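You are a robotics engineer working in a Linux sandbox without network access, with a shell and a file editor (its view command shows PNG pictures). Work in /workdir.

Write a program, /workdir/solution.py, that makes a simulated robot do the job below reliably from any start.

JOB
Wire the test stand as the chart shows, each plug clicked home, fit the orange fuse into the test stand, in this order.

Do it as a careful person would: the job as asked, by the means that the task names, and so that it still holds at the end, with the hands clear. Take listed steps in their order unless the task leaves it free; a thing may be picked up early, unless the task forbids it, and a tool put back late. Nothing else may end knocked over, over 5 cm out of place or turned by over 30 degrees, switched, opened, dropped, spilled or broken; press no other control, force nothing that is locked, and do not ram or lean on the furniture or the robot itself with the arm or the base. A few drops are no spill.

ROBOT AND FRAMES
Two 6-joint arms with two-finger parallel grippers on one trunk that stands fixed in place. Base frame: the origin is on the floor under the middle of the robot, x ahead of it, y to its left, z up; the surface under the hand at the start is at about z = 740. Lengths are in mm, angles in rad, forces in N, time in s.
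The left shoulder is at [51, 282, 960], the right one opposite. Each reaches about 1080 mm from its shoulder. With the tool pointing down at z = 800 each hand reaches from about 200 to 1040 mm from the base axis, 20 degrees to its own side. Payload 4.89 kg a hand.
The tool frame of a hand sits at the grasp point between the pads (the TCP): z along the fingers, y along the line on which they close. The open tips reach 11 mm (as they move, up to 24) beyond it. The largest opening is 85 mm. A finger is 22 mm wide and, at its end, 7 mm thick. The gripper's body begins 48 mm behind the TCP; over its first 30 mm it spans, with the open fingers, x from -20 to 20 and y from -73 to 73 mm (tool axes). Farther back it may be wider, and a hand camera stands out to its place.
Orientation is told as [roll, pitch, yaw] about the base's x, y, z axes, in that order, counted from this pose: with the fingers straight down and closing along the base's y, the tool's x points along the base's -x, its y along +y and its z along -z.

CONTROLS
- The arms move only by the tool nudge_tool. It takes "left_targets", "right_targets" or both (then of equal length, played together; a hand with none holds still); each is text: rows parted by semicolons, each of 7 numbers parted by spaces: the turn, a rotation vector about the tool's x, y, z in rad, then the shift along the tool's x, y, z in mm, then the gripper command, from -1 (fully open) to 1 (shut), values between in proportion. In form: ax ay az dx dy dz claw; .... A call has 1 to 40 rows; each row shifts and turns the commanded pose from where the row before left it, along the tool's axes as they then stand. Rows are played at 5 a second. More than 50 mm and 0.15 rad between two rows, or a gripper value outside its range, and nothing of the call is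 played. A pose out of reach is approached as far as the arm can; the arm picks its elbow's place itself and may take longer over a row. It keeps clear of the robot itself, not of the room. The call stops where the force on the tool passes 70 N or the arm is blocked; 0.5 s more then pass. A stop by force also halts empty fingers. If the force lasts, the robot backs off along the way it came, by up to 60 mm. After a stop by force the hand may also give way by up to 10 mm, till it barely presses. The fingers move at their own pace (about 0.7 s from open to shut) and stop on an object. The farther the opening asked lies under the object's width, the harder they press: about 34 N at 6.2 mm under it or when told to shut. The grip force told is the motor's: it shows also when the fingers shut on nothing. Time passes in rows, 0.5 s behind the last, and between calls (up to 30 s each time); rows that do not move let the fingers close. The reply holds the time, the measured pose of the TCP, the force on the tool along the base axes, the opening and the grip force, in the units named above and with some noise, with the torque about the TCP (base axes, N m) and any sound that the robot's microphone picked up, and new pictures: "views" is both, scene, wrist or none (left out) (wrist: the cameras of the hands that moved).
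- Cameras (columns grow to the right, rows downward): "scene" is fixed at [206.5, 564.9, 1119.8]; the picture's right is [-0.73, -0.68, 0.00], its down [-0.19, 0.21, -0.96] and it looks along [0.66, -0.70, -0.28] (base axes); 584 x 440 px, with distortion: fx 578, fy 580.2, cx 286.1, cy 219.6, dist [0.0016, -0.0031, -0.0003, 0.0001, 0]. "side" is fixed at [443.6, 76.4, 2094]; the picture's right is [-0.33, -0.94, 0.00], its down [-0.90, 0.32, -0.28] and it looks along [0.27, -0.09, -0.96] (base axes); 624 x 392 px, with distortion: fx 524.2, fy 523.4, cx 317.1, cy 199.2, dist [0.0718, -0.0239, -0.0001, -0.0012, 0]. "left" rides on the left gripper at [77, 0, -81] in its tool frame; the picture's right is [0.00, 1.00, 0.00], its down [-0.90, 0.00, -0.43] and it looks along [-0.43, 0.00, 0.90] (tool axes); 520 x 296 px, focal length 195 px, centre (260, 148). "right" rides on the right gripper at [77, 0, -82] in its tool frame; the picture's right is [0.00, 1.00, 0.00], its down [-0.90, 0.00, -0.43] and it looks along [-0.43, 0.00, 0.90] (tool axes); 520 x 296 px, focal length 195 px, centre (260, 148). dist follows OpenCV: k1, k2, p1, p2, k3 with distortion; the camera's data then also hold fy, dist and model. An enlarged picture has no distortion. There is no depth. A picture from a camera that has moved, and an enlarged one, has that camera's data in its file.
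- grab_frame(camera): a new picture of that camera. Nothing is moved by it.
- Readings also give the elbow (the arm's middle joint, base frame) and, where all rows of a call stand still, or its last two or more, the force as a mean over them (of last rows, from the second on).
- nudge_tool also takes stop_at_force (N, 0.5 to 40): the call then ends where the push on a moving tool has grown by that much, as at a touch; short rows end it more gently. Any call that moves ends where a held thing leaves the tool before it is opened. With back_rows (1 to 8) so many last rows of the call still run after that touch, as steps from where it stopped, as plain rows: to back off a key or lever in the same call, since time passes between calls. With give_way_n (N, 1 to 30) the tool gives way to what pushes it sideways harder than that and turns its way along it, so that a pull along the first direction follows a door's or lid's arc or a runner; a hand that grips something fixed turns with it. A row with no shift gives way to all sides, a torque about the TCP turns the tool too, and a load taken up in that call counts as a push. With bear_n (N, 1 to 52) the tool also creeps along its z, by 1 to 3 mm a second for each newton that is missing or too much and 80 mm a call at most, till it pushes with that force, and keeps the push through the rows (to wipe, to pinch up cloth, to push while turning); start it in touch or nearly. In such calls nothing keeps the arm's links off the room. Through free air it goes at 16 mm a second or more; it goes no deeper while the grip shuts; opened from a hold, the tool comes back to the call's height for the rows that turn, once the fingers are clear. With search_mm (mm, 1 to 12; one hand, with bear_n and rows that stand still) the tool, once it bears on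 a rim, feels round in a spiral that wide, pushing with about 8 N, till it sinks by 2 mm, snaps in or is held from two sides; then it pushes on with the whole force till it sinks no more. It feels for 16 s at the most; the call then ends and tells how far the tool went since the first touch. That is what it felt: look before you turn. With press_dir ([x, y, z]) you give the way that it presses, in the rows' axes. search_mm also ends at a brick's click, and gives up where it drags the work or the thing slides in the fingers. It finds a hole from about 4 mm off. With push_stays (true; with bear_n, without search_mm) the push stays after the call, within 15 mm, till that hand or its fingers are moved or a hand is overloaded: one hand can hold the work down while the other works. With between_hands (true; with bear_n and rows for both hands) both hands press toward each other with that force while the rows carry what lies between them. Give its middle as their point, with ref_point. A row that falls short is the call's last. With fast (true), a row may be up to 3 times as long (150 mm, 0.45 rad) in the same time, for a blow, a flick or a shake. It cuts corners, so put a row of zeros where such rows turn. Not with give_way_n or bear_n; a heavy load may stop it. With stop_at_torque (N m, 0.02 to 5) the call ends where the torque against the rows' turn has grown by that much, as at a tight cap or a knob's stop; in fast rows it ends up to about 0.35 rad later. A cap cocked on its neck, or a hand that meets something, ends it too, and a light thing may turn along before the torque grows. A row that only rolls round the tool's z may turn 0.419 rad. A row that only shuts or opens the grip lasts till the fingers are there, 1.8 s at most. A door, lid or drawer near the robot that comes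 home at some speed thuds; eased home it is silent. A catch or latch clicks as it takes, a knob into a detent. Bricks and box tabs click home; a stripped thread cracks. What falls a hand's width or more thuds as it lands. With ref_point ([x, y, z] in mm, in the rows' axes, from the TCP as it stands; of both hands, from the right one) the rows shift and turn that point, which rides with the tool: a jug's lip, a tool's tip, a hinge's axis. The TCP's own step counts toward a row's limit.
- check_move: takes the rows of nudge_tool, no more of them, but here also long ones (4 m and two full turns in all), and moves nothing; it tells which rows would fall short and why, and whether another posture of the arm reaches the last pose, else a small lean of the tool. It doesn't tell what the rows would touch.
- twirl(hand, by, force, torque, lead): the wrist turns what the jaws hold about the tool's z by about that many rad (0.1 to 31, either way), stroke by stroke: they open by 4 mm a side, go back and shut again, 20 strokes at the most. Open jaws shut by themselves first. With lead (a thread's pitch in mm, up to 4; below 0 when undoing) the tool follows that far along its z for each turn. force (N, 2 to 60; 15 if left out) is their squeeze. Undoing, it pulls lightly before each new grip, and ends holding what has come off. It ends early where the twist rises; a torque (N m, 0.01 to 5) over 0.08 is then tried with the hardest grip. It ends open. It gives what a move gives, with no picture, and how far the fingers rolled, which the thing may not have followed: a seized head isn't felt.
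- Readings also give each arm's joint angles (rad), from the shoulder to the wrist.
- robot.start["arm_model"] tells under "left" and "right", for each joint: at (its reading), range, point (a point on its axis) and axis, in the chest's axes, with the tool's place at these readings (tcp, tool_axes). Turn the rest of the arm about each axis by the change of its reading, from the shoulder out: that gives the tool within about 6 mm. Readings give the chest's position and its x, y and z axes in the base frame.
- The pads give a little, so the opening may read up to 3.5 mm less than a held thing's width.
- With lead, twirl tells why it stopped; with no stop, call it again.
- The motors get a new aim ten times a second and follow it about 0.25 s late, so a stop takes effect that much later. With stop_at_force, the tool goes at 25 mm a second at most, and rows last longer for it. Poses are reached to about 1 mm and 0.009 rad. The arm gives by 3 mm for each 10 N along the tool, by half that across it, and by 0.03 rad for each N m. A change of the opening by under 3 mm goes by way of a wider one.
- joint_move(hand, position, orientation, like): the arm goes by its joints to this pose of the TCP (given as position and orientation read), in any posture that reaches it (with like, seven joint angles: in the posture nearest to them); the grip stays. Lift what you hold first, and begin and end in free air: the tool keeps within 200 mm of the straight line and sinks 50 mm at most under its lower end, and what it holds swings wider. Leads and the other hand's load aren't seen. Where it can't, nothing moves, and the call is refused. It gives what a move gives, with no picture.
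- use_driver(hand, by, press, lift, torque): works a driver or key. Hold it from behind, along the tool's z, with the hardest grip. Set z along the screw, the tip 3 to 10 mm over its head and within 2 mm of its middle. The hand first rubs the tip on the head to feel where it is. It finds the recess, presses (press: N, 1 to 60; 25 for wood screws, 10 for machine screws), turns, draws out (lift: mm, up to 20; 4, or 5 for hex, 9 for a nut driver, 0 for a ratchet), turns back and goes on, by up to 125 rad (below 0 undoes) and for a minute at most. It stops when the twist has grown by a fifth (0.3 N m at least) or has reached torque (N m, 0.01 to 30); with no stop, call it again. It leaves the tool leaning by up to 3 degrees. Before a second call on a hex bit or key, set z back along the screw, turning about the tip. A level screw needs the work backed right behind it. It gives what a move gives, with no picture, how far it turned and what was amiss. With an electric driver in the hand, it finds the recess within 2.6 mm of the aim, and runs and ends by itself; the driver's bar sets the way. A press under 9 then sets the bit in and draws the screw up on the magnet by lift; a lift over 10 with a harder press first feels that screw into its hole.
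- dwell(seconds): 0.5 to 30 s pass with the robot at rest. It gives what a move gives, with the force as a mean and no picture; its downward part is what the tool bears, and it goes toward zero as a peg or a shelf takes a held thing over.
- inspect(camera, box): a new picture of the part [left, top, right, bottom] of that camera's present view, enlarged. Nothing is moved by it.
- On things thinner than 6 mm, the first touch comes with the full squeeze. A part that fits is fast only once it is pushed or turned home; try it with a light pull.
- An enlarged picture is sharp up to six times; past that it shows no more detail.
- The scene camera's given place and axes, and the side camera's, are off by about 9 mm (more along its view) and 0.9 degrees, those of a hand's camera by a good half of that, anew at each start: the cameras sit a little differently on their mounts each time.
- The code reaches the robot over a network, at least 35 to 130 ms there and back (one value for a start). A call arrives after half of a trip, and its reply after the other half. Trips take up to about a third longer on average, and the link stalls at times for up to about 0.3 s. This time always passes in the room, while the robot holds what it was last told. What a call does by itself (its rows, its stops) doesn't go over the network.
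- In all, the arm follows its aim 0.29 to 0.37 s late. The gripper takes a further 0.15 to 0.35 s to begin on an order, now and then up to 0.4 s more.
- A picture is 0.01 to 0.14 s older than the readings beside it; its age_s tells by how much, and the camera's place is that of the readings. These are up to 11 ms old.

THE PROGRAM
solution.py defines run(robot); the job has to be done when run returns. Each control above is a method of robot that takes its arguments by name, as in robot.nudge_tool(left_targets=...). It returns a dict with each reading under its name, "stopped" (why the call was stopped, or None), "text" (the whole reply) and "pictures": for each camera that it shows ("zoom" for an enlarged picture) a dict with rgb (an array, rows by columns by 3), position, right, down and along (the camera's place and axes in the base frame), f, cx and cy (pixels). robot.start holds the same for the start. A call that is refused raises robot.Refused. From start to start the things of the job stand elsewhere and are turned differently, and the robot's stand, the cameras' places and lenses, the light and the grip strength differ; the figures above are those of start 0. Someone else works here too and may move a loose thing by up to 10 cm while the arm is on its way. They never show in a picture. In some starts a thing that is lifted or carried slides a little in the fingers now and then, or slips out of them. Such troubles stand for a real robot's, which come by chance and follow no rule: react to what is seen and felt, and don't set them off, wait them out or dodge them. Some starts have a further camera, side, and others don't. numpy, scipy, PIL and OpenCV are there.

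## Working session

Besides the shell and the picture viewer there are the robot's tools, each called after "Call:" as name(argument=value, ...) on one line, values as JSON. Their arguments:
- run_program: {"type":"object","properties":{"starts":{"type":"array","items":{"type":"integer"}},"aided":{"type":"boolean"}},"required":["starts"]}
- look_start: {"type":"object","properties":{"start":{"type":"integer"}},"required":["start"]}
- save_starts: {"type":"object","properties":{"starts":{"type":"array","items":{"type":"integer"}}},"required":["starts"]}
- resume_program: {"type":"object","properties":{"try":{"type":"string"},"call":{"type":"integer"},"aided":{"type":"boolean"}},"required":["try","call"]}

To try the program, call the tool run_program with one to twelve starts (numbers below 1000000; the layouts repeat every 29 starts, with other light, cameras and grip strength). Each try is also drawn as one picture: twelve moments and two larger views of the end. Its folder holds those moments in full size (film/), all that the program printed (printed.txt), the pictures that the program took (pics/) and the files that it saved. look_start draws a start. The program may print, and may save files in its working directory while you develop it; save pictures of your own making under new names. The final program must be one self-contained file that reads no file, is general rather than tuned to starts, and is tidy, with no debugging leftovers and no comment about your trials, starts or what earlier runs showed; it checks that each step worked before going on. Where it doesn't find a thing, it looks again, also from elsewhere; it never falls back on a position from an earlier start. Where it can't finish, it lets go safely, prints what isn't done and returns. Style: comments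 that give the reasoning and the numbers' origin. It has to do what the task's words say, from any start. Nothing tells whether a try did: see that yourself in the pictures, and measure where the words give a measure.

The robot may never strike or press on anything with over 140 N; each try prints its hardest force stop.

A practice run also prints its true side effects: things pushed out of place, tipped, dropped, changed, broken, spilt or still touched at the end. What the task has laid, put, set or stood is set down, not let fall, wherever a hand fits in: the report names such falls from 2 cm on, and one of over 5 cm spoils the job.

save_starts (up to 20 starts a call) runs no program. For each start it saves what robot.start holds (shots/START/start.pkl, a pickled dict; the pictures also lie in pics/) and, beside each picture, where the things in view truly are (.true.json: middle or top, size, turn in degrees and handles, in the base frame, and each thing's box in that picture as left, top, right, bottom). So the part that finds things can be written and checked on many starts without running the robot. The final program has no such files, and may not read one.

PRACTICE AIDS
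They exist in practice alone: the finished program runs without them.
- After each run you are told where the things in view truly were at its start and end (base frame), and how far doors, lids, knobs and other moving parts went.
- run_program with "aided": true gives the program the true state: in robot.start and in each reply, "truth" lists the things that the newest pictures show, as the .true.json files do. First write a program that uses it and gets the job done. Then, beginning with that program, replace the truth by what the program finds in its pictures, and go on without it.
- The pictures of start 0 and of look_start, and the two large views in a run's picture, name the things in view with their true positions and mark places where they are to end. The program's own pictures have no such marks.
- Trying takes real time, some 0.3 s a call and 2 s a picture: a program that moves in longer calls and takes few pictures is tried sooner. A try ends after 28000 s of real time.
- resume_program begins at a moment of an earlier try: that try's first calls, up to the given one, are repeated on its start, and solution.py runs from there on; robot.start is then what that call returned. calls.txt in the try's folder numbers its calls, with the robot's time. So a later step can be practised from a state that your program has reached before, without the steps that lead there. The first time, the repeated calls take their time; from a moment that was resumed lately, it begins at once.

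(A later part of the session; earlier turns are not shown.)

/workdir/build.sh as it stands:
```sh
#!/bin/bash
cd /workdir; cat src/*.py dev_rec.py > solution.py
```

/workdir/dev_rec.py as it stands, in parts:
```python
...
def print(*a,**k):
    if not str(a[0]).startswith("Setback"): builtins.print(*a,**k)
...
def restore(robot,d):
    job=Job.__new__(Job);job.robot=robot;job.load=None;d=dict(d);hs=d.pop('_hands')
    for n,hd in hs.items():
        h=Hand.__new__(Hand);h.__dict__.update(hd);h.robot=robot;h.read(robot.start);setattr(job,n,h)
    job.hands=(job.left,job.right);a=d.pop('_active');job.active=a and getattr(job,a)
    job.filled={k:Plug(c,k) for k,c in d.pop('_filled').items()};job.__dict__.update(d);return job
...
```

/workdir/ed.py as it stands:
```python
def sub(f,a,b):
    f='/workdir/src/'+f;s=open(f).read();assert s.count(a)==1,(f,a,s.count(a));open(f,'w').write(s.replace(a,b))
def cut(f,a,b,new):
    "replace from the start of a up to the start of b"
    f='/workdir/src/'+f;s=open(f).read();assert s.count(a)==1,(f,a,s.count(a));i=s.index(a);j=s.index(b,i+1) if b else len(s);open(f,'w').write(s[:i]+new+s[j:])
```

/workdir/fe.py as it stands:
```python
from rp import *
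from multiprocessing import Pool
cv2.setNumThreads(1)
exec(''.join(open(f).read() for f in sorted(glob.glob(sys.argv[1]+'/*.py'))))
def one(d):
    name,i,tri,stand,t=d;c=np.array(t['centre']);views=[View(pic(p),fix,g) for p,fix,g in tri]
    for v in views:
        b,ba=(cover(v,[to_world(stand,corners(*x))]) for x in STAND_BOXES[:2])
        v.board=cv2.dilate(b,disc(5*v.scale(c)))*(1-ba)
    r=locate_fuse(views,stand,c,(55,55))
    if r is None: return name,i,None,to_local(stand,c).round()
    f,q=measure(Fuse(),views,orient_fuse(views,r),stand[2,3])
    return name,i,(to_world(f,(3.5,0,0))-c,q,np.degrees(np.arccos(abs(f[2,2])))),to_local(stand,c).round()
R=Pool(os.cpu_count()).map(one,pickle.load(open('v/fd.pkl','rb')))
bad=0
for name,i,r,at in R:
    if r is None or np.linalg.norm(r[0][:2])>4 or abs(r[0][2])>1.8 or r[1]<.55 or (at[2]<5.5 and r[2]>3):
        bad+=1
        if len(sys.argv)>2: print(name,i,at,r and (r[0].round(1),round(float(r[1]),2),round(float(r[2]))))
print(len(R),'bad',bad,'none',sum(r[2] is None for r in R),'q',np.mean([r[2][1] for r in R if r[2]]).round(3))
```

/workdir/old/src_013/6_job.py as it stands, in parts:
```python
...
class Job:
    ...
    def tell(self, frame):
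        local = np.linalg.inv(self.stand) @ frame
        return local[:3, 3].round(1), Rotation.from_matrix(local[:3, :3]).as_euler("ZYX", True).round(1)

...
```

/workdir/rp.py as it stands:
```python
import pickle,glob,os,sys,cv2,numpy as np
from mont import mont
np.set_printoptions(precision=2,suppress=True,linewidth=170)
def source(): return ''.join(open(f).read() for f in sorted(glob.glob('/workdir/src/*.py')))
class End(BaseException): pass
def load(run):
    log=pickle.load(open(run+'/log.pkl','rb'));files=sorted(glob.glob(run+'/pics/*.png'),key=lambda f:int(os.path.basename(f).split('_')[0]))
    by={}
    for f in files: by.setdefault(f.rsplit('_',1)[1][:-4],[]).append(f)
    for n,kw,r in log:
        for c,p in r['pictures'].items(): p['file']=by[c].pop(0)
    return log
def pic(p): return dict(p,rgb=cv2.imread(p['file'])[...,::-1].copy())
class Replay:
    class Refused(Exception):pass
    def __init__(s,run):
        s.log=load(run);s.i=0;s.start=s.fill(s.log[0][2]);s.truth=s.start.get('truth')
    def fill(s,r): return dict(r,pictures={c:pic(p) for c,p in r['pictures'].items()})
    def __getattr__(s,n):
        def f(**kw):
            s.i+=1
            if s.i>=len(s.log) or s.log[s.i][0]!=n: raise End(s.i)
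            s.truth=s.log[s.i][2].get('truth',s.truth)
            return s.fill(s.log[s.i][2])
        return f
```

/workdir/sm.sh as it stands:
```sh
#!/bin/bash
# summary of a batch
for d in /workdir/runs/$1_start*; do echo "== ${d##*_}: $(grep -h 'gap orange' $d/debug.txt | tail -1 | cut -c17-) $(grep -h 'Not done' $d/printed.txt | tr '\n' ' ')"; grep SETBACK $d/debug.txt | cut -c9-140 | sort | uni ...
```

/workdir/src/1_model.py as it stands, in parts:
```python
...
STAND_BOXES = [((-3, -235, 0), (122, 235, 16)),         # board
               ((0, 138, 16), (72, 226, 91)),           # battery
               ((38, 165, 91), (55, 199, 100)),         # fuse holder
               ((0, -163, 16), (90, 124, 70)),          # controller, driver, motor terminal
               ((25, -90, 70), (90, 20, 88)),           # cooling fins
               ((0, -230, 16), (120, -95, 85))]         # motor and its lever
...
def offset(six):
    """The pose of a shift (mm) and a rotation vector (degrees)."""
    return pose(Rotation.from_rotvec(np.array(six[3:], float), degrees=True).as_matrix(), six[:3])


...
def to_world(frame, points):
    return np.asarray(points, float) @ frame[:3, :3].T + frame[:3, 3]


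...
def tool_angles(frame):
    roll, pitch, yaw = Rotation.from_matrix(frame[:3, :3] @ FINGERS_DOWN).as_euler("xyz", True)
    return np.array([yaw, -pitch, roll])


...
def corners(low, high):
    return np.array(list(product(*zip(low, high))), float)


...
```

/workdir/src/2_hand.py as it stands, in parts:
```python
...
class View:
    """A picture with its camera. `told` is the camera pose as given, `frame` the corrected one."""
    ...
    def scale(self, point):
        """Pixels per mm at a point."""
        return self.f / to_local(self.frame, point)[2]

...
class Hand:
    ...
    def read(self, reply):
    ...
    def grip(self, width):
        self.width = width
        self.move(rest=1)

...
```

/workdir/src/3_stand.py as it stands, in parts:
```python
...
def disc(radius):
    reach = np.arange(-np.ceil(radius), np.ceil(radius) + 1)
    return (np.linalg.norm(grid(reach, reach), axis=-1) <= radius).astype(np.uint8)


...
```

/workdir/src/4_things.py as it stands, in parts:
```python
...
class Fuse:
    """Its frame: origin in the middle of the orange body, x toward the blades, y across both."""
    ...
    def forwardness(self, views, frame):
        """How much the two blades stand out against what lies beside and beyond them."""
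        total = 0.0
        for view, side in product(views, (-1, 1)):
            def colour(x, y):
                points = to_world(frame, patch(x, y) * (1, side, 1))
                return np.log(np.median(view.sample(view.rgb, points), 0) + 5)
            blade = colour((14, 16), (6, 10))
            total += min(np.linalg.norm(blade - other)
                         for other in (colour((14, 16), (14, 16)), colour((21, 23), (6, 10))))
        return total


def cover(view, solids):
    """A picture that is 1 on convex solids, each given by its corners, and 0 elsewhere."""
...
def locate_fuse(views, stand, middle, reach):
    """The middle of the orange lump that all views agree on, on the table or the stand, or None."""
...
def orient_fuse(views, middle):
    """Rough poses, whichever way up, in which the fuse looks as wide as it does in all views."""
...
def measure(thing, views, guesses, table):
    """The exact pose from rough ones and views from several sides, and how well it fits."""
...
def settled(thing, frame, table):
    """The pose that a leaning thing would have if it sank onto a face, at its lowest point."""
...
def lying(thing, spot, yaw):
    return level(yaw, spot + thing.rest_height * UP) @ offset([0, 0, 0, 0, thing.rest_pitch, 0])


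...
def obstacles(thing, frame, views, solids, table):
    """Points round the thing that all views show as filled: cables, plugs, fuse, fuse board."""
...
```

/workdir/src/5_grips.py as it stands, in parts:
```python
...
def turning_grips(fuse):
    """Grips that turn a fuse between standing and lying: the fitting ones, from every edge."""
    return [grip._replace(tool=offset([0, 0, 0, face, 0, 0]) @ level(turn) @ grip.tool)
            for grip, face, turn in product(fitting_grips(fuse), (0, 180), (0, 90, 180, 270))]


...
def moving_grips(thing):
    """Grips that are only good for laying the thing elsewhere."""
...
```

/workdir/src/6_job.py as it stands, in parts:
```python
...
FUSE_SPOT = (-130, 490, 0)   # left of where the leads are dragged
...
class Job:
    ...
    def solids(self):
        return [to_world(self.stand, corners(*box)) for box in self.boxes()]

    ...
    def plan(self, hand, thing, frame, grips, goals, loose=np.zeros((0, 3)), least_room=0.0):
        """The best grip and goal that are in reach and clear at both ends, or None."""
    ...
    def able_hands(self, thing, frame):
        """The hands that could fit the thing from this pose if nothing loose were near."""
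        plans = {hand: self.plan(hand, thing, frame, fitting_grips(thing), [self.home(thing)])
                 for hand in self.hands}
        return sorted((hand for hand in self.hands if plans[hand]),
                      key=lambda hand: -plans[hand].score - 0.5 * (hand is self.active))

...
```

```bash
cd /workdir && python3 - <<'EOF'
from ed import *
f='4_things.py'
sub(f,'''            total += min(np.linalg.norm(blade - other)
                         for other in (colour((14, 16), (14, 16)), colour((21, 23), (6, 10))))
''','''            total += min(np.linalg.norm(blade - colour(x, y)) for x, y
                         in (((14, 16), (-1, 1)), ((14, 16), (14, 16)), ((21, 23), (6, 10))))
''')
sub(f,'what lies beside and beyond them','what lies between, beside and beyond')
EOF
python3 fe.py src v | sed 's/array//; s/  */ /g' | awk '{k=$1" "$3" "$4" "$5; if(k!=p) print; p=k}' | cut -c1-90
cat > t26.py <<'EOF'
# can the stuck fuses be moved now?
from rp import *
exec(source()+open('dev_rec.py').read());debug=lambda *a:None
D=pickle.load(open('v/fd.pkl','rb'))
for name in ('027_start44','027_start45','027_start50','027_start57'):
    _,i,tri,stand,t=[d for d in D if d[0]==name and d[2][0][1] is not None][-2 if name[-2:]!='45' else -1]
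    R=Replay('runs/'+name);S=pickle.load(open(f'runs/{name}/snaps.pkl','rb'));J=restore(R,S[-1][3])
    for d in [d for d in D if d[0]==name][-4:]:
        _,i,tri,stand,t=d;c=np.array(t['centre']);views=[View(pic(p),fix,g) for p,fix,g in tri]
        for v in views:
            b,ba=(cover(v,[to_world(stand,corners(*x))]) for x in STAND_BOXES[:2]);v.board=cv2.dilate(b,disc(5*v.scale(c)))*(1-ba)
        r=locate_fuse(views,stand,c,(55,55))
        if r is not None: break
    F=Fuse();f,q=measure(F,views,orient_fuse(views,r),stand[2,3]);loose=obstacles(F,f,views,J.solids(),J.table)
    places=[lying(F,to_world(J.stand,FUSE_SPOT),J.yaw+y) for y in F.handy_yaws];places=[p for p in places if J.able_hands(F,p)]
    resting,grips=settled(F,f,J.table),moving_grips(F)
    if resting[2,2]<.5: grips=turning_grips(F);places=places+[p@offset([0,0,0,180,0,0]) for p in places]
    for sb in (0,1,3):
        J.setbacks=sb;p=J.plan(J.left,F,resting,grips,places,loose,-np.inf)
        print(name,i,J.tell(f),resting[2,2].round(),sb,p and (round(p.score,1),tool_angles(resting@p.grip.tool).round()))
EOF
python3 t26.py | sed 's/array//g'
```

```text
025_start47 46 [-155. 312. 5.] (([-1.5, 0.4, 0.4]), 0.88, 7)
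026_start42 46 [-143. 353. 5.] (([-0.2, -0.8, 1. ]), 0.92, 3)
027_start44 38 [-42. 364. 5.] (([0.1, 1. , 0.6]), 0.97, 4)
027_start44 164 [66. 90. 85.] (([-0.9, 0.1, 1.9]), 0.85, 90)
027_start48 175 [40. 95. 74.] (([-1.6, 0.3, 2.2]), 0.8, 18)
027_start50 38 [-190. 287. 5.] (([-0.8, 1.2, 0.8]), 0.9, 5)
027_start50 217 [171. 284. 5.] (([-8.1, -2.8, 1.3]), 0.86, 3)
027_start57 197 [ 45. 188. 114.] (([-2.3, 3.8, 7.5]), 0.68, 81)
027_start57 223 [143. 157. 15.] (([-1.9, 6.7, -0.4]), 0.8, 55)
292 bad 59 none 7 q 0.815
027_start44 450 (([65.1, 93.7, 87.3]), ([-82.7,   0.6,  89.2])) -0.0 0 None
027_start44 450 (([65.1, 93.7, 87.3]), ([-82.7,   0.6,  89.2])) -0.0 1 None
027_start44 450 (([65.1, 93.7, 87.3]), ([-82.7,   0.6,  89.2])) -0.0 3 None
027_start45 578 (([ 43.9, 216.4,  97.4]), ([178.6,   3.2,  -0.3])) 1.0 0 (np.float64(2.0), ([-93.,  -0.,   0.]))
027_start45 578 (([ 43.9, 216.4,  97.4]), ([178.6,   3.2,  -0.3])) 1.0 1 (np.float64(2.0), ([-93.,  -0.,   0.]))
027_start45 578 (([ 43.9, 216.4,  97.4]), ([178.6,   3.2,  -0.3])) 1.0 3 (np.float64(2.0), ([-93.,  -0.,   0.]))
027_start50 451 (([167.4, 282.4,   4.8]), ([-167. ,    1.6,    0. ])) 1.0 0 None
027_start50 451 (([167.4, 282.4,   4.8]), ([-167. ,    1.6,    0. ])) 1.0 1 None
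027_start50 451 (([167.4, 282.4,   4.8]), ([-167. ,    1.6,    0. ])) 1.0 3 (np.float64(1.8), ([-167.,  -15.,    0.]))
027_start57 446 (([152.1, 160.7,  22.6]), ([-79.1,  11.2, -43.6])) 1.0 0 None
027_start57 446 (([152.1, 160.7,  22.6]), ([-79.1,  11.2, -43.6])) 1.0 1 (np.float64(-3.0), ([-166.,  -15.,    0.]))
027_start57 446 (([152.1, 160.7,  22.6]), ([-79.1,  11.2, -43.6])) 1.0 3 (np.float64(1.4), ([-166.,  -15.,    0.]))
```

```bash
cd /workdir && ./build.sh; cp -r src old/src_028
```

```text
(no output)
```

Call:
run_program(starts=[68,70,73,74,75,76,77,78,80,81,83,85], aided=true)

```text
start 68: the program ran to its end; ended at 700 s after 319 calls; force stops 0; side effects: none; picture: runs/028_start68/film.png
truly, at the start (base frame, mm): red patch lead middle [781.0, -51.0, 743.0]; red patch plug middle [734.0, 46.0, 746.0], turned -169.0 degrees; red patch plug middle [772.0, 57.0, 746.0], turned 20.0 degrees; blue patch lead middle [784.0, 237.0, 743.0]; blue patch plug middle [734.0, 336.0, 746.0], turned 17.0 degrees; blue patch plug middle [773.0, 347.0, 746.0], turned -165.0 degrees; yellow patch lead middle [793.0, -340.0, 743.0]; yellow patch plug middle [747.0, -241.0, 746.0], turned 178.0 degrees; yellow patch plug middle [786.0, -232.0, 746.0], turned -175.0 degrees; test stand middle [907.0, -77.0, 790.0], turned -86.0 degrees; orange fuse middle [765.0, 177.0, 747.0], turned -116.0 degrees
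truly, at the end (base frame, mm): red patch lead middle [728.0, 4.0, 765.0]; red patch plug middle [833.0, -76.0, 782.0], turned 92.0 degrees; red patch plug middle [821.0, 77.0, 782.0], turned -86.0 degrees; blue patch lead middle [727.0, -78.0, 775.0]; blue patch plug middle [837.0, -118.0, 782.0], turned 98.0 degrees; blue patch plug middle [831.0, -20.0, 782.0], turned 95.0 degrees; yellow patch lead middle [737.0, -195.0, 762.0]; yellow patch plug middle [839.0, -160.0, 782.0], turned -83.0 degrees; yellow patch plug middle [844.0, -220.0, 782.0], turned 92.0 degrees; test stand middle [907.0, -77.0, 790.0], turned -86.0 degrees
real 868 cpu 48

start 70: the program ran to its end; ended at 979 s after 444 calls; force stops 0; side effects: none; picture: runs/028_start70/film.png
truly, at the start (base frame, mm): red patch lead middle [808.0, -123.0, 743.0]; red patch plug middle [721.0, -27.0, 746.0], turned -151.0 degrees; red patch plug middle [868.0, -15.0, 746.0], turned -10.0 degrees; blue patch lead middle [813.0, 72.0, 744.0]; blue patch plug middle [777.0, 178.0, 746.0], turned -173.0 degrees; blue patch plug middle [817.0, 184.0, 746.0], turned -173.0 degrees; yellow patch lead middle [790.0, -370.0, 743.0]; yellow patch plug middle [808.0, -263.0, 746.0], turned 138.0 degrees; yellow patch plug middle [845.0, -277.0, 746.0], turned 152.0 degrees; test stand middle [948.0, -105.0, 790.0], turned -87.0 degrees
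truly, at the end (base frame, mm): red patch lead middle [770.0, -31.0, 761.0]; red patch plug middle [867.0, 52.0, 782.0], turned -86.0 degrees; red patch plug middle [874.0, -102.0, 782.0], turned 90.0 degrees; blue patch lead middle [769.0, -98.0, 768.0]; blue patch plug middle [878.0, -144.0, 782.0], turned 95.0 degrees; blue patch plug middle [873.0, -46.0, 782.0], turned 94.0 degrees; yellow patch lead middle [774.0, -217.0, 763.0]; yellow patch plug middle [877.0, -186.0, 782.0], turned 131.0 degrees; yellow patch plug middle [880.0, -246.0, 782.0], turned 88.0 degrees; test stand middle [948.0, -105.0, 790.0], turned -87.0 degrees
real 1138 cpu 75

start 73: the program ran to its end; ended at 616 s after 291 calls; force stops 0; side effects: none; picture: runs/028_start73/film.png
truly, at the start (base frame, mm): red patch lead middle [800.0, -145.0, 743.0]; red patch plug middle [766.0, -41.0, 746.0], turned -177.0 degrees; red patch plug middle [806.0, -36.0, 746.0], turned 12.0 degrees; blue patch lead middle [730.0, 218.0, 743.0]; blue patch plug middle [723.0, 329.0, 746.0], turned -1.0 degrees; blue patch plug middle [763.0, 324.0, 746.0], turned 171.0 degrees; yellow patch lead middle [840.0, -373.0, 743.0]; yellow patch plug middle [765.0, -294.0, 746.0], turned -170.0 degrees; yellow patch plug middle [799.0, -272.0, 746.0], turned -155.0 degrees; test stand middle [913.0, -59.0, 790.0], turned -91.0 degrees
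truly, at the end (base frame, mm): red patch lead middle [739.0, 29.0, 762.0]; red patch plug middle [841.0, 102.0, 782.0], turned 23.0 degrees; red patch plug middle [838.0, -51.0, 782.0], turned 87.0 degrees; blue patch lead middle [735.0, -43.0, 766.0]; blue patch plug middle [840.0, -94.0, 782.0], turned -101.0 degrees; blue patch plug middle [842.0, 4.0, 782.0], turned 90.0 degrees; yellow patch lead middle [732.0, -161.0, 763.0]; yellow patch plug middle [837.0, -136.0, 782.0], turned 63.0 degrees; yellow patch plug middle [836.0, -196.0, 782.0], turned 88.0 degrees; test stand middle [913.0, -59.0, 790.0], turned -91.0 degrees
real 742 cpu 44

start 74: the program ran to its end; ended at 713 s after 322 calls; force stops 0; side effects: none; picture: runs/028_start74/film.png
truly, at the start (base frame, mm): red patch lead middle [737.0, -130.0, 743.0]; red patch plug middle [723.0, -22.0, 746.0], turned 172.0 degrees; red patch plug middle [763.0, -24.0, 746.0], turned 1.0 degrees; blue patch lead middle [831.0, 178.0, 743.0]; blue patch plug middle [745.0, 248.0, 746.0], turned -141.0 degrees; blue patch plug middle [776.0, 273.0, 746.0], turned -146.0 degrees; yellow patch lead middle [765.0, -441.0, 743.0]; yellow patch plug middle [739.0, -335.0, 746.0], turned 161.0 degrees; yellow patch plug middle [779.0, -333.0, 746.0], turned 175.0 degrees; test stand middle [889.0, -97.0, 790.0], turned -92.0 degrees; orange fuse middle [717.0, 309.0, 745.0], turned 84.0 degrees
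truly, at the end (base frame, mm): red patch lead middle [714.0, -10.0, 762.0]; red patch plug middle [816.0, 66.0, 781.0], turned 31.0 degrees; red patch plug middle [813.0, -88.0, 782.0], turned 86.0 degrees; blue patch lead middle [710.0, -71.0, 766.0]; blue patch plug middle [815.0, -130.0, 782.0], turned -93.0 degrees; blue patch plug middle [816.0, -32.0, 782.0], turned 89.0 degrees; yellow patch lead middle [706.0, -197.0, 761.0]; yellow patch plug middle [811.0, -172.0, 781.0], turned -44.0 degrees; yellow patch plug middle [809.0, -232.0, 782.0], turned 81.0 degrees; test stand middle [887.0, -95.0, 790.0], turned -91.0 degrees
real 862 cpu 48

start 75: the program ran to its end; ended at 634 s after 307 calls; force stops 0; side effects: none; picture: runs/028_start75/film.png
truly, at the start (base frame, mm): red patch lead middle [755.0, -213.0, 744.0]; red patch plug middle [715.0, -111.0, 746.0], turned -170.0 degrees; red patch plug middle [754.0, -103.0, 746.0], turned -169.0 degrees; blue patch lead middle [743.0, 133.0, 743.0]; blue patch plug middle [727.0, 243.0, 746.0], turned 4.0 degrees; blue patch plug middle [767.0, 241.0, 746.0], turned 176.0 degrees; yellow patch lead middle [734.0, -393.0, 743.0]; yellow patch plug middle [733.0, -284.0, 746.0], turned -14.0 degrees; yellow patch plug middle [803.0, -300.0, 746.0], turned 154.0 degrees; test stand middle [890.0, -121.0, 790.0], turned -89.0 degrees; orange fuse middle [723.0, 299.0, 745.0], turned 128.0 degrees
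truly, at the end (base frame, mm): red patch lead middle [714.0, -41.0, 762.0]; red patch plug middle [813.0, 38.0, 781.0], turned 27.0 degrees; red patch plug middle [815.0, -116.0, 782.0], turned 83.0 degrees; blue patch lead middle [711.0, -111.0, 767.0]; blue patch plug middle [818.0, -158.0, 782.0], turned -114.0 degrees; blue patch plug middle [817.0, -60.0, 782.0], turned 91.0 degrees; yellow patch lead middle [712.0, -229.0, 763.0]; yellow patch plug middle [816.0, -200.0, 782.0], turned 85.0 degrees; yellow patch plug middle [817.0, -260.0, 782.0], turned 89.0 degrees; test stand middle [890.0, -121.0, 790.0], turned -89.0 degrees
real 795 cpu 46

start 76: the program ran to its end; ended at 1177 s after 547 calls; force stops 0; side effects: none; picture: runs/028_start76/film.png
truly, at the start (base frame, mm): red patch lead middle [723.0, -132.0, 743.0]; red patch plug middle [755.0, -27.0, 746.0], turned -25.0 degrees; red patch plug middle [770.0, -41.0, 746.0], turned 165.0 degrees; blue patch lead middle [803.0, 28.0, 745.0]; blue patch plug middle [753.0, 128.0, 746.0], turned -164.0 degrees; blue patch plug middle [791.0, 138.0, 746.0], turned -164.0 degrees; yellow patch lead middle [711.0, -421.0, 743.0]; yellow patch plug middle [741.0, -316.0, 746.0], turned 131.0 degrees; yellow patch plug middle [777.0, -334.0, 746.0], turned 146.0 degrees; test stand middle [910.0, -173.0, 790.0], turned -91.0 degrees; orange fuse middle [702.0, 144.0, 745.0], turned -153.0 degrees
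truly, at the end (base frame, mm): red patch lead middle [737.0, -87.0, 766.0]; red patch plug middle [836.0, -165.0, 782.0], turned -93.0 degrees; red patch plug middle [840.0, -12.0, 782.0], turned 93.0 degrees; blue patch lead middle [732.0, -154.0, 768.0]; blue patch plug middle [837.0, -207.0, 782.0], turned 174.0 degrees; blue patch plug middle [840.0, -110.0, 782.0], turned 89.0 degrees; yellow patch lead middle [729.0, -274.0, 762.0]; yellow patch plug middle [834.0, -249.0, 782.0], turned -18.0 degrees; yellow patch plug middle [832.0, -309.0, 782.0], turned 86.0 degrees; test stand middle [910.0, -173.0, 790.0], turned -91.0 degrees
real 1305 cpu 111

start 77: the program ran to its end; ended at 709 s after 332 calls; force stops 0; side effects: none; picture: runs/028_start77/film.png
truly, at the start (base frame, mm): red patch lead middle [829.0, -101.0, 743.0]; red patch plug middle [772.0, -9.0, 746.0], turned -160.0 degrees; red patch plug middle [808.0, 7.0, 746.0], turned -155.0 degrees; blue patch lead middle [710.0, 104.0, 743.0]; blue patch plug middle [709.0, 215.0, 746.0], turned -4.0 degrees; blue patch plug middle [748.0, 208.0, 746.0], turned 168.0 degrees; yellow patch lead middle [776.0, -390.0, 743.0]; yellow patch plug middle [776.0, -281.0, 746.0], turned 147.0 degrees; yellow patch plug middle [816.0, -289.0, 746.0], turned 161.0 degrees; test stand middle [913.0, -131.0, 790.0], turned -88.0 degrees; orange fuse middle [717.0, -13.0, 745.0], turned 81.0 degrees
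truly, at the end (base frame, mm): red patch lead middle [747.0, -51.0, 766.0]; red patch plug middle [838.0, -127.0, 781.0], turned 88.0 degrees; red patch plug middle [831.0, 26.0, 782.0], turned 91.0 degrees; blue patch lead middle [734.0, -126.0, 770.0]; blue patch plug middle [842.0, -169.0, 782.0], turned -93.0 degrees; blue patch plug middle [838.0, -71.0, 782.0], turned 94.0 degrees; yellow patch lead middle [739.0, -243.0, 763.0]; yellow patch plug middle [842.0, -211.0, 782.0], turned -93.0 degrees; yellow patch plug middle [845.0, -271.0, 782.0], turned 93.0 degrees; test stand middle [913.0, -130.0, 790.0], turned -87.0 degrees
real 857 cpu 46

start 78: the program ran to its end; ended at 671 s after 319 calls; force stops 0; side effects: none; picture: runs/028_start78/film.png
truly, at the start (base frame, mm): red patch lead middle [704.0, -211.0, 743.0]; red patch plug middle [746.0, -111.0, 746.0], turned 142.0 degrees; red patch plug middle [780.0, -133.0, 746.0], turned -29.0 degrees; blue patch lead middle [712.0, 125.0, 743.0]; blue patch plug middle [737.0, 233.0, 746.0], turned -18.0 degrees; blue patch plug middle [774.0, 217.0, 746.0], turned 155.0 degrees; yellow patch lead middle [743.0, -432.0, 743.0]; yellow patch plug middle [722.0, -325.0, 746.0], turned 158.0 degrees; yellow patch plug middle [762.0, -325.0, 746.0], turned 173.0 degrees; test stand middle [893.0, -82.0, 790.0], turned -86.0 degrees; fuse board middle [865.0, 227.0, 748.0], turned -97.0 degrees; orange fuse middle [942.0, 212.0, 745.0], turned -87.0 degrees
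truly, at the end (base frame, mm): red patch lead middle [713.0, -8.0, 762.0]; red patch plug middle [808.0, 73.0, 782.0], turned 75.0 degrees; red patch plug middle [818.0, -80.0, 782.0], turned 87.0 degrees; blue patch lead middle [714.0, -81.0, 766.0]; blue patch plug middle [823.0, -122.0, 782.0], turned -92.0 degrees; blue patch plug middle [817.0, -24.0, 782.0], turned 96.0 degrees; yellow patch lead middle [721.0, -198.0, 763.0]; yellow patch plug middle [823.0, -164.0, 783.0], turned -106.0 degrees; yellow patch plug middle [827.0, -224.0, 782.0], turned 92.0 degrees; test stand middle [893.0, -82.0, 790.0], turned -86.0 degrees
real 810 cpu 47

start 80: the program ran to its end; ended at 925 s after 409 calls; force stops 0; side effects: none; picture: runs/028_start80/film.png
truly, at the start (base frame, mm): red patch lead middle [735.0, -107.0, 743.0]; red patch plug middle [760.0, -1.0, 746.0], turned 152.0 degrees; red patch plug middle [796.0, -17.0, 746.0], turned -19.0 degrees; blue patch lead middle [718.0, 44.0, 743.0]; blue patch plug middle [714.0, 155.0, 746.0], turned 11.0 degrees; blue patch plug middle [754.0, 149.0, 746.0], turned 168.0 degrees; yellow patch lead middle [779.0, -361.0, 743.0]; yellow patch plug middle [707.0, -279.0, 746.0], turned -172.0 degrees; yellow patch plug middle [742.0, -259.0, 746.0], turned -157.0 degrees; test stand middle [910.0, -141.0, 790.0], turned -90.0 degrees; orange fuse middle [655.0, 257.0, 745.0], turned -142.0 degrees
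truly, at the end (base frame, mm): red patch lead middle [736.0, -58.0, 760.0]; red patch plug middle [836.0, 19.0, 782.0], turned -86.0 degrees; red patch plug middle [836.0, -135.0, 781.0], turned 70.0 degrees; blue patch lead middle [732.0, -128.0, 767.0]; blue patch plug middle [838.0, -177.0, 782.0], turned 132.0 degrees; blue patch plug middle [838.0, -79.0, 782.0], turned 92.0 degrees; yellow patch lead middle [737.0, -241.0, 758.0]; yellow patch plug middle [836.0, -219.0, 782.0], turned -78.0 degrees; yellow patch plug middle [836.0, -279.0, 782.0], turned 103.0 degrees; test stand middle [910.0, -141.0, 790.0], turned -90.0 degrees
real 1141 cpu 95

start 81: the program ran to its end; ended at 814 s after 373 calls; force stops 0; side effects: none; picture: runs/028_start81/film.png
truly, at the start (base frame, mm): red patch lead middle [780.0, -47.0, 743.0]; red patch plug middle [735.0, 52.0, 746.0], turned 14.0 degrees; red patch plug middle [774.0, 62.0, 747.0], turned -159.0 degrees; blue patch lead middle [778.0, 112.0, 743.0]; blue patch plug middle [735.0, 214.0, 746.0], turned -178.0 degrees; blue patch plug middle [774.0, 223.0, 746.0], turned -168.0 degrees; yellow patch lead middle [828.0, -353.0, 743.0]; yellow patch plug middle [750.0, -278.0, 746.0], turned 38.0 degrees; yellow patch plug middle [783.0, -255.0, 746.0], turned -146.0 degrees; test stand middle [904.0, -76.0, 790.0], turned -88.0 degrees; fuse board middle [866.0, 252.0, 748.0], turned -94.0 degrees; orange fuse middle [910.0, 201.0, 750.0], turned 147.0 degrees
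truly, at the end (base frame, mm): red patch lead middle [727.0, 8.0, 765.0]; red patch plug middle [829.0, -72.0, 782.0], turned 92.0 degrees; red patch plug middle [824.0, 81.0, 782.0], turned -89.0 degrees; blue patch lead middle [724.0, -71.0, 773.0]; blue patch plug middle [833.0, -114.0, 782.0], turned -126.0 degrees; blue patch plug middle [830.0, -17.0, 782.0], turned 93.0 degrees; yellow patch lead middle [729.0, -187.0, 762.0]; yellow patch plug middle [832.0, -157.0, 782.0], turned 34.0 degrees; yellow patch plug middle [834.0, -216.0, 782.0], turned 90.0 degrees; test stand middle [904.0, -76.0, 790.0], turned -88.0 degrees
real 978 cpu 64

start 83: the program ran to its end; ended at 703 s after 314 calls; force stops 0; side effects: none; picture: runs/028_start83/film.png
truly, at the start (base frame, mm): red patch lead middle [796.0, -49.0, 743.0]; red patch plug middle [731.0, 42.0, 746.0], turned 26.0 degrees; red patch plug middle [792.0, 62.0, 746.0], turned -166.0 degrees; blue patch lead middle [767.0, 140.0, 744.0]; blue patch plug middle [754.0, 252.0, 746.0], turned -1.0 degrees; blue patch plug middle [794.0, 249.0, 746.0], turned 176.0 degrees; yellow patch lead middle [765.0, -341.0, 743.0]; yellow patch plug middle [762.0, -233.0, 746.0], turned 149.0 degrees; yellow patch plug middle [801.0, -239.0, 746.0], turned 163.0 degrees; test stand middle [904.0, -82.0, 790.0], turned -89.0 degrees; orange fuse middle [814.0, 76.0, 745.0], turned -40.0 degrees; fuse board middle [875.0, 311.0, 748.0], turned -85.0 degrees
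truly, at the end (base frame, mm): red patch lead middle [729.0, 7.0, 765.0]; red patch plug middle [830.0, -78.0, 782.0], turned 90.0 degrees; red patch plug middle [826.0, 76.0, 781.0], turned -97.0 degrees; blue patch lead middle [723.0, -74.0, 774.0]; blue patch plug middle [832.0, -120.0, 782.0], turned 93.0 degrees; blue patch plug middle [831.0, -22.0, 782.0], turned 92.0 degrees; yellow patch lead middle [728.0, -192.0, 763.0]; yellow patch plug middle [832.0, -162.0, 782.0], turned -86.0 degrees; yellow patch plug middle [833.0, -222.0, 782.0], turned 97.0 degrees; test stand middle [904.0, -82.0, 790.0], turned -89.0 degrees
real 903 cpu 55

start 85: the program ran to its end; ended at 768 s after 362 calls; force stops 0; side effects: none; picture: runs/028_start85/film.png
truly, at the start (base frame, mm): red patch lead middle [777.0, -212.0, 743.0]; red patch plug middle [740.0, -107.0, 746.0], turned -178.0 degrees; red patch plug middle [780.0, -104.0, 746.0], turned 20.0 degrees; blue patch lead middle [779.0, 117.0, 743.0]; blue patch plug middle [752.0, 224.0, 746.0], turned 5.0 degrees; blue patch plug middle [792.0, 226.0, 746.0], turned -178.0 degrees; yellow patch lead middle [713.0, -354.0, 743.0]; yellow patch plug middle [706.0, -245.0, 746.0], turned 3.0 degrees; yellow patch plug middle [745.0, -251.0, 746.0], turned -6.0 degrees; test stand middle [900.0, -31.0, 790.0], turned -94.0 degrees
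truly, at the end (base frame, mm): red patch lead middle [732.0, 66.0, 762.0]; red patch plug middle [838.0, 134.0, 782.0], turned 23.0 degrees; red patch plug middle [827.0, -20.0, 782.0], turned 84.0 degrees; blue patch lead middle [724.0, -6.0, 766.0]; blue patch plug middle [826.0, -62.0, 782.0], turned -99.0 degrees; blue patch plug middle [832.0, 36.0, 782.0], turned 87.0 degrees; yellow patch lead middle [714.0, -124.0, 763.0]; yellow patch plug middle [819.0, -103.0, 782.0], turned -55.0 degrees; yellow patch plug middle [816.0, -163.0, 783.0], turned 101.0 degrees; test stand middle [900.0, -31.0, 790.0], turned -94.0 degrees
real 966 cpu 61
```

```bash
cd /workdir; wc -l src/*.py; ./sm.sh 028 | head -100
```

```text
  111 src/1_model.py
  193 src/2_hand.py
   81 src/3_stand.py
  279 src/4_things.py
  114 src/5_grips.py
  775 src/6_job.py
 1553 total
== start68: [-0.44  0.13  0.  ] 1.0 [-0.3 -0.5  0.9] 
== start70: [-0.91 -0.11 -0.  ] 1.0 [0.8 1.4 0.5] 
      1 the orange fuse did not snap home
      3 the orange fuse slipped out of the fingers
== start73: [-0.38 -0.16  0.  ] 1.0 [ 0.6  1.  -0.7] 
== start74: [-0.26 -0.51  0.  ] 1.0 [-1.   1.5  1.4] 
== start75: [-0.32 -0.11  0.  ] 0.99 [-0.9  0.4  0.7] 
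== start76: [-0.48 -0.28  0.  ] 1.0 [-1.   0.1  0.1] 
      6 the fingers met something beside the red plug
== start77: [-0.14  0.12  0.  ] 1.0 [0.2 0.2 1.6] 
== start78: [-0.68 -0.07  0.  ] 1.0 [ 1.  -0.1 -0.2] 
== start80: [-0.16  0.22  0.  ] 1.0 [ 0.2 -1.2  0.5] 
      3 the fingers can't get at the yellow plug
      1 the fingers did not close on the yellow plug alone
      1 the yellow plug is no longer where it was seen
== start81: [-1.04 -0.99 -0.  ] 1.0 [-1.   0.  -0.8] 
== start83: [-0.6   0.78  0.  ] 1.0 [-0.8 -0.8  0.7] 
== start85: [-0.23 -0.13  0.  ] 1.0 [0.3 1.5 1. ] 
```

```bash
cd /workdir; cat src/1_model.py src/2_hand.py
```

```text
"""Wire the test stand as its chart shows, then fit the orange fuse.

The painted sockets of the stand serve as a target that fixes both the stand's place and the
mounts of the hand cameras. Each plug, and last the fuse, is then measured from three sides,
gripped where the fingers are free, measured again in the hand, pushed home and tried with a
light pull. What can't be gripped as it lies is first moved to where it can.

Lengths are in mm, forces in N, angles in degrees unless rad is said. Poses are 4 x 4 matrices.
"""
from collections import namedtuple
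from functools import lru_cache
from itertools import combinations, product

import cv2
import numpy as np
from scipy.ndimage import maximum_filter1d, uniform_filter
from scipy.optimize import least_squares
from scipy.spatial.transform import Rotation

# ---- The things, as measured in enlarged pictures ----------------------------------------------
# Stand frame: origin on the table under the middle of the socket face, x into the stand,
# y to the left, z up.
NOMINAL_TABLE = 740.0
SOCKETS = {"CHARGE": 203.0, "OUT": 161.0, "AUX": 103.0, "SERVO": 63.0,
           "POWER": 7.0, "SIGNAL": -35.0, "MOTOR": -77.0, "IN": -137.0}
SOCKET_Z = 42.1
HOLES = np.array([[0.0, y, SOCKET_Z] for y in SOCKETS.values()])
HOLDER = np.array([46.2, 182.0, 100.0])      # middle of the slot's mouth; the slot runs along y
STAND_BOXES = [((-3, -235, 0), (122, 235, 16)),         # board
               ((0, 138, 16), (72, 226, 91)),           # battery
               ((38, 165, 91), (55, 199, 100)),         # fuse holder
               ((0, -163, 16), (90, 124, 70)),          # controller, driver, motor terminal
               ((25, -90, 70), (90, 20, 88)),           # cooling fins
               ((0, -230, 16), (120, -95, 85))]         # motor and its lever
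CHART_BOXES = [((160, -300, 0), (400, 310, 100)),       # the chart leans back, behind the stand
               ((210, -300, 0), (400, 310, 290))]
WIRING = {"red": ("OUT", "POWER"), "blue": ("SERVO", "SIGNAL"), "yellow": ("MOTOR", "IN")}
UP = np.array([0.0, 0.0, 1.0])


class Setback(Exception):
    """A step did not work, but may if it is begun again with a fresh look."""


# ---- Geometry ----------------------------------------------------------------------------------
def pose(turn=np.eye(3), at=(0, 0, 0)):
    result = np.eye(4)
    result[:3, :3], result[:3, 3] = turn, at
    return result


def offset(six):
    """The pose of a shift (mm) and a rotation vector (degrees)."""
    return pose(Rotation.from_rotvec(np.array(six[3:], float), degrees=True).as_matrix(), six[:3])


def shifted(frame, by):
    return pose(frame[:3, :3], frame[:3, 3] + by)


def to_world(frame, points):
    return np.asarray(points, float) @ frame[:3, :3].T + frame[:3, 3]


def to_local(frame, points):
    return (np.asarray(points, float) - frame[:3, 3]) @ frame[:3, :3]


def unit(vector):
    return vector / np.linalg.norm(vector, axis=-1, keepdims=True)


def wrap(angle):
    return (angle + 180.0) % 360.0 - 180.0


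def heading(vector):
    return np.degrees(np.arctan2(vector[1], vector[0]))


def level(yaw, at=(0, 0, 0)):
    return offset([*at, 0, 0, yaw])


FINGERS_DOWN = np.diag([-1.0, 1.0, -1.0])


def tool_pose(at, yaw=0.0, tilt=0.0, roll=0.0):
    """A hand pose. With tilt > 0 the fingers point away from the camera's side, toward yaw."""
    turn = Rotation.from_euler("xyz", [roll, -tilt, yaw], degrees=True).as_matrix()
    return pose(turn @ FINGERS_DOWN, at)


def tool_angles(frame):
    roll, pitch, yaw = Rotation.from_matrix(frame[:3, :3] @ FINGERS_DOWN).as_euler("xyz", True)
    return np.array([yaw, -pitch, roll])


def grid(*axes):
    return np.stack(np.meshgrid(*axes, indexing="ij"), -1)


def corners(low, high):
    return np.array(list(product(*zip(low, high))), float)


def box_distance(points, low, high):
    """Distance of points from a box along its worst axis; below 0 inside."""
    return np.maximum(np.subtract(low, points), points - np.asarray(high)).max(-1)


# ---- Pictures ----------------------------------------------------------------------------------
PICTURE = np.array([520.0, 296.0])
CLEAR_ROWS = 176             # the open fingers fill a hand camera's picture below this row
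AIM_ROW_ANGLE = 14.0         # so targets are put this far above the optical axis
TABLE_GREEN = np.array([0.69, 1.0, 0.85])       # the table's colour under white light
# Hue, its tolerance, and the saturation half-way between the table's and the thing's own.
# Orange has a wide band: shade and glare both turn it toward yellow, which begins at 46.
COLOURS = {"red": (2, 12, 0.55), "orange": (27, 13, 0.4), "yellow": (52, 12, 0.55),
           "blue": (215, 15, 0.55), "pink": (345, 12, 0.22), "table": (150, 35, 0.17)}
ORANGE_ON_WOOD = (23, 9, 0.58)      # stricter, since the stand's board has nearly that hue


def white_balance(rgb):
    """Channel gains that take out a camera's colour cast, from a picture with much table."""
    red, green, blue = np.moveaxis(np.asarray(rgb, float), -1, 0)
    table = (red + blue < 1.7 * green) & (green > 25)       # the table has 1.54, any grey 2
    return TABLE_GREEN / np.median(rgb[table] / green[table, None], axis=0)


class View:
    """A picture with its camera. `told` is the camera pose as given, `frame` the corrected one."""

    def __init__(self, picture, fix=np.eye(4), gains=1.0):
        axes = Rotation.from_matrix(np.array([picture[k] for k in ("right", "down", "along")]).T)
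        self.told = pose(axes.as_matrix(), picture["position"])
        self.frame = self.told @ fix
        self.f = picture["f"]
        self.centre = np.array([picture["cx"], picture["cy"]]) - 0.5    # pixel middles are whole
        self.rgb = (picture["rgb"] * gains).astype(np.float32)
        self.grey = self.rgb.mean(-1)
        self.board = 0.0                        # 1 where the stand's board is, once that is known

    def share(self, colour):
        """For each pixel, from 0 to 1, how surely it has this colour, in light or shade."""
        smooth = cv2.GaussianBlur(self.rgb, (0, 0), 0.8)
        hue, saturation, value = cv2.split(cv2.cvtColor(smooth, cv2.COLOR_RGB2HSV))
        saturation *= value / (value + 3)           # near black, colour is only grain

        def likeness(middle, tolerance, least):
            return (np.clip(0.5 + (tolerance - np.abs(wrap(hue - middle))) / 6, 0, 1)
                    * np.clip(0.5 + 2.5 * (saturation / least - 1), 0, 1))

        if colour == "orange":
            return np.where(self.board, likeness(*ORANGE_ON_WOOD), likeness(*COLOURS[colour]))
        return likeness(*COLOURS[colour])

    def project(self, points, frame=None):
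        local = to_local(self.frame if frame is None else frame, points)
        return self.centre + self.f * local[..., :2] / np.maximum(local[..., 2:], 1.0)

    def onto_level(self, pixels, z):
        """Where the rays of these pixels meet the height z."""
        flat = (pixels - self.centre) / self.f
        rays = np.concatenate([flat, np.ones_like(flat[..., :1])], -1) @ self.frame[:3, :3].T
        return self.frame[:3, 3] + rays * (z - self.frame[2, 3]) / rays[..., 2:]

    def scale(self, point):
        """Pixels per mm at a point."""
        return self.f / to_local(self.frame, point)[2]

    def sample(self, image, points, outside=0.0):
        return sample(image, self.project(points), outside)


def sample(image, pixels, outside=0.0):
    maps = pixels.reshape(pixels.shape[0], -1, 2).astype(np.float32)
    values = cv2.remap(image, maps, None, cv2.INTER_LINEAR, borderValue=(outside,) * 3)
    return values.reshape(pixels.shape[:-1] + image.shape[2:])


# ---- An arm with its hand and camera -----------------------------------------------------------
WIDEST = 85.0
TRAVEL = 140.0               # TCP height at which fingers and camera clear the 100 mm stand
MAX_ROWS = 40
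SETTLE = 4                   # still rows until the arm has stopped creeping, before a picture


class Hand:
    def __init__(self, robot, name):
        self.robot, self.name = robot, name
        self.side = 1 if name == "left" else -1
        self.width = WIDEST                     # the opening asked for
        self.snapped = False                    # heard since this was last cleared
        self.read(robot.start)
        self.fix = np.eye(4)                    # told camera pose -> true one
        self.gains = white_balance(robot.start["pictures"][name]["rgb"])
        view = View(robot.start["pictures"][name])
        self.mount = np.linalg.inv(self.pose) @ view.told
        self.f = view.f
        self.measure_arm(robot.start["arm_model"][name], robot.start["chest position"])

    def measure_arm(self, model, chest):
        """Link lengths of this arm, whose shoulder, elbow and first wrist axes are parallel."""
        base, shoulder, _, elbow, wrist1, wrist2, wrist3 = np.array(model["point"]) + chest
        across, toward = np.array(model["axis"][1]), np.array(model["axis"][5])
        self.base = base
        self.long_arm = sum(np.linalg.norm(np.cross(link, across))
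                            for link in (elbow - shoulder, wrist1 - elbow))
        self.sideways = (wrist2 - base) @ across
        self.wrist_link = abs((wrist3 - wrist2) @ toward)
        self.tool_link = abs((np.add(model["tcp"], chest) - wrist2) @ np.array(model["axis"][6]))
        self.spin_limit = np.degrees(model["range"][6][1])

    def read(self, reply):
        roll, pitch, yaw = np.degrees(reply[self.name + "_orientation"])
        self.pose = tool_pose(reply[self.name + "_position"], yaw, -pitch, roll)
        self.force = np.array(reply[self.name + "_ft_force"], float)
        self.opening = reply[self.name + "_opening"]
        self.stopped = reply["stopped"] or ("out of reach" in reply["text"] and "out of reach")
        self.snapped |= any(line.startswith("heard") and ("snap" in line or "click" in line)
                            for line in reply["text"].splitlines())

    def posture(self, frame):
        """For a tool pose: mm of reach to spare, the last joint's angle, the first wrist joint."""
        wrist = frame[:3, 3] - self.tool_link * frame[:3, 2] - self.base
        pan = np.arctan2(wrist[1], wrist[0]) - np.arcsin(self.sideways / np.hypot(*wrist[:2]))
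        across = np.array([-np.sin(pan), np.cos(pan), 0.0])
        link = unit(np.cross(frame[:3, 2], across))
        first = wrist - self.wrist_link * link - self.sideways * across
        spin = np.degrees(np.arctan2(-frame[:3, 1] @ link, -frame[:3, 0] @ link))
        return self.long_arm - np.linalg.norm(first), spin, self.base + first

    def angles(self, frame):
        """Yaw, tilt and roll, with the yaw unwrapped so that a turn keeps off the joint's stop."""
        angles, spin = tool_angles(frame), self.posture(frame)[1]
        angles[0] = spin + wrap(angles[0] - spin)
        return angles

    def within_reach(self, frame):
        """The pose, drawn in toward the shoulder as far as the arm needs."""
        inward = unit((self.base - frame[:3, 3]) * (1, 1, 0))
        return shifted(frame, inward * max(0.0, 4 - self.posture(frame)[0]))

    def way(self, start, goal, step, turn):
        """Evenly spaced tool poses after start, up to the goal."""
        first, final = (np.r_[frame[:3, 3], self.angles(frame)] for frame in (start, goal))
        change = final - first
        count = max(1, np.linalg.norm(change[:3]) / step, np.abs(change[3:]).sum() / turn)
        return [self.within_reach(tool_pose(state[:3], *state[3:]))
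                for state in np.linspace(first, final, int(np.ceil(count)) + 1)[1:]]

    def move(self, *waypoints, step=35.0, turn=8.4, rest=0, **options):
        """Go through the waypoints, reckoned from the measured pose. False if stopped."""
        poses = [self.pose]
        for goal in waypoints:
            poses += self.way(poses[-1], goal, step, turn)
        poses += poses[-1:] * rest
        rows = []
        for before, after in zip(poses, poses[1:]):
            change = np.linalg.inv(before) @ after
            row = [*Rotation.from_matrix(change[:3, :3]).as_rotvec(), *change[:3, 3],
                   1.0 - 2.0 * self.width / WIDEST]
            rows.append(" ".join(f"{value:.5f}" for value in row))
        for first in range(0, len(rows), MAX_ROWS):
            targets = {self.name + "_targets": ";".join(rows[first:first + MAX_ROWS])}
            self.read(self.robot.nudge_tool(**targets, **options))
            if self.stopped:
                return False
        return True

    def shift(self, by, **options):
        return self.move(shifted(self.pose, by), **options)

    def grip(self, width):
        self.width = width
        self.move(rest=1)

    def camera(self):
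        return self.pose @ self.mount @ self.fix

    def look(self, target, zoom):
        """An enlarged picture round a point."""
        local = to_local(self.camera(), target)
        size = PICTURE / zoom
        middle = PICTURE / 2 + self.f * local[:2] / max(local[2], 1.0)
        corner = np.clip(middle - size / 2, 0, PICTURE - size)
        box = [int(v) for v in (*corner, *(corner + size))]
        reply = self.robot.inspect(camera=self.name, box=box)
        return View(reply["pictures"]["zoom"], self.fix, self.gains)

    def pose_at(self, view):
        """The tool pose by the camera's place, which agrees with the pictures to 0.1 mm."""
        return view.told @ np.linalg.inv(self.mount)

    def aim(self, camera_at, target, yaw=0.0, roll=0.0):
        """The tool pose that puts the camera at a place, with the target clear of the fingers."""
        ahead = to_local(level(yaw, camera_at), target)
        built_in = np.degrees(np.arcsin(-self.mount[0, 2]))
        tilt = np.degrees(np.arctan2(ahead[0], -ahead[2])) + AIM_ROW_ANGLE - built_in
        frame = tool_pose((0, 0, 0), yaw, tilt, roll)
        return shifted(frame, camera_at - frame[:3, :3] @ self.mount[:3, 3])
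```

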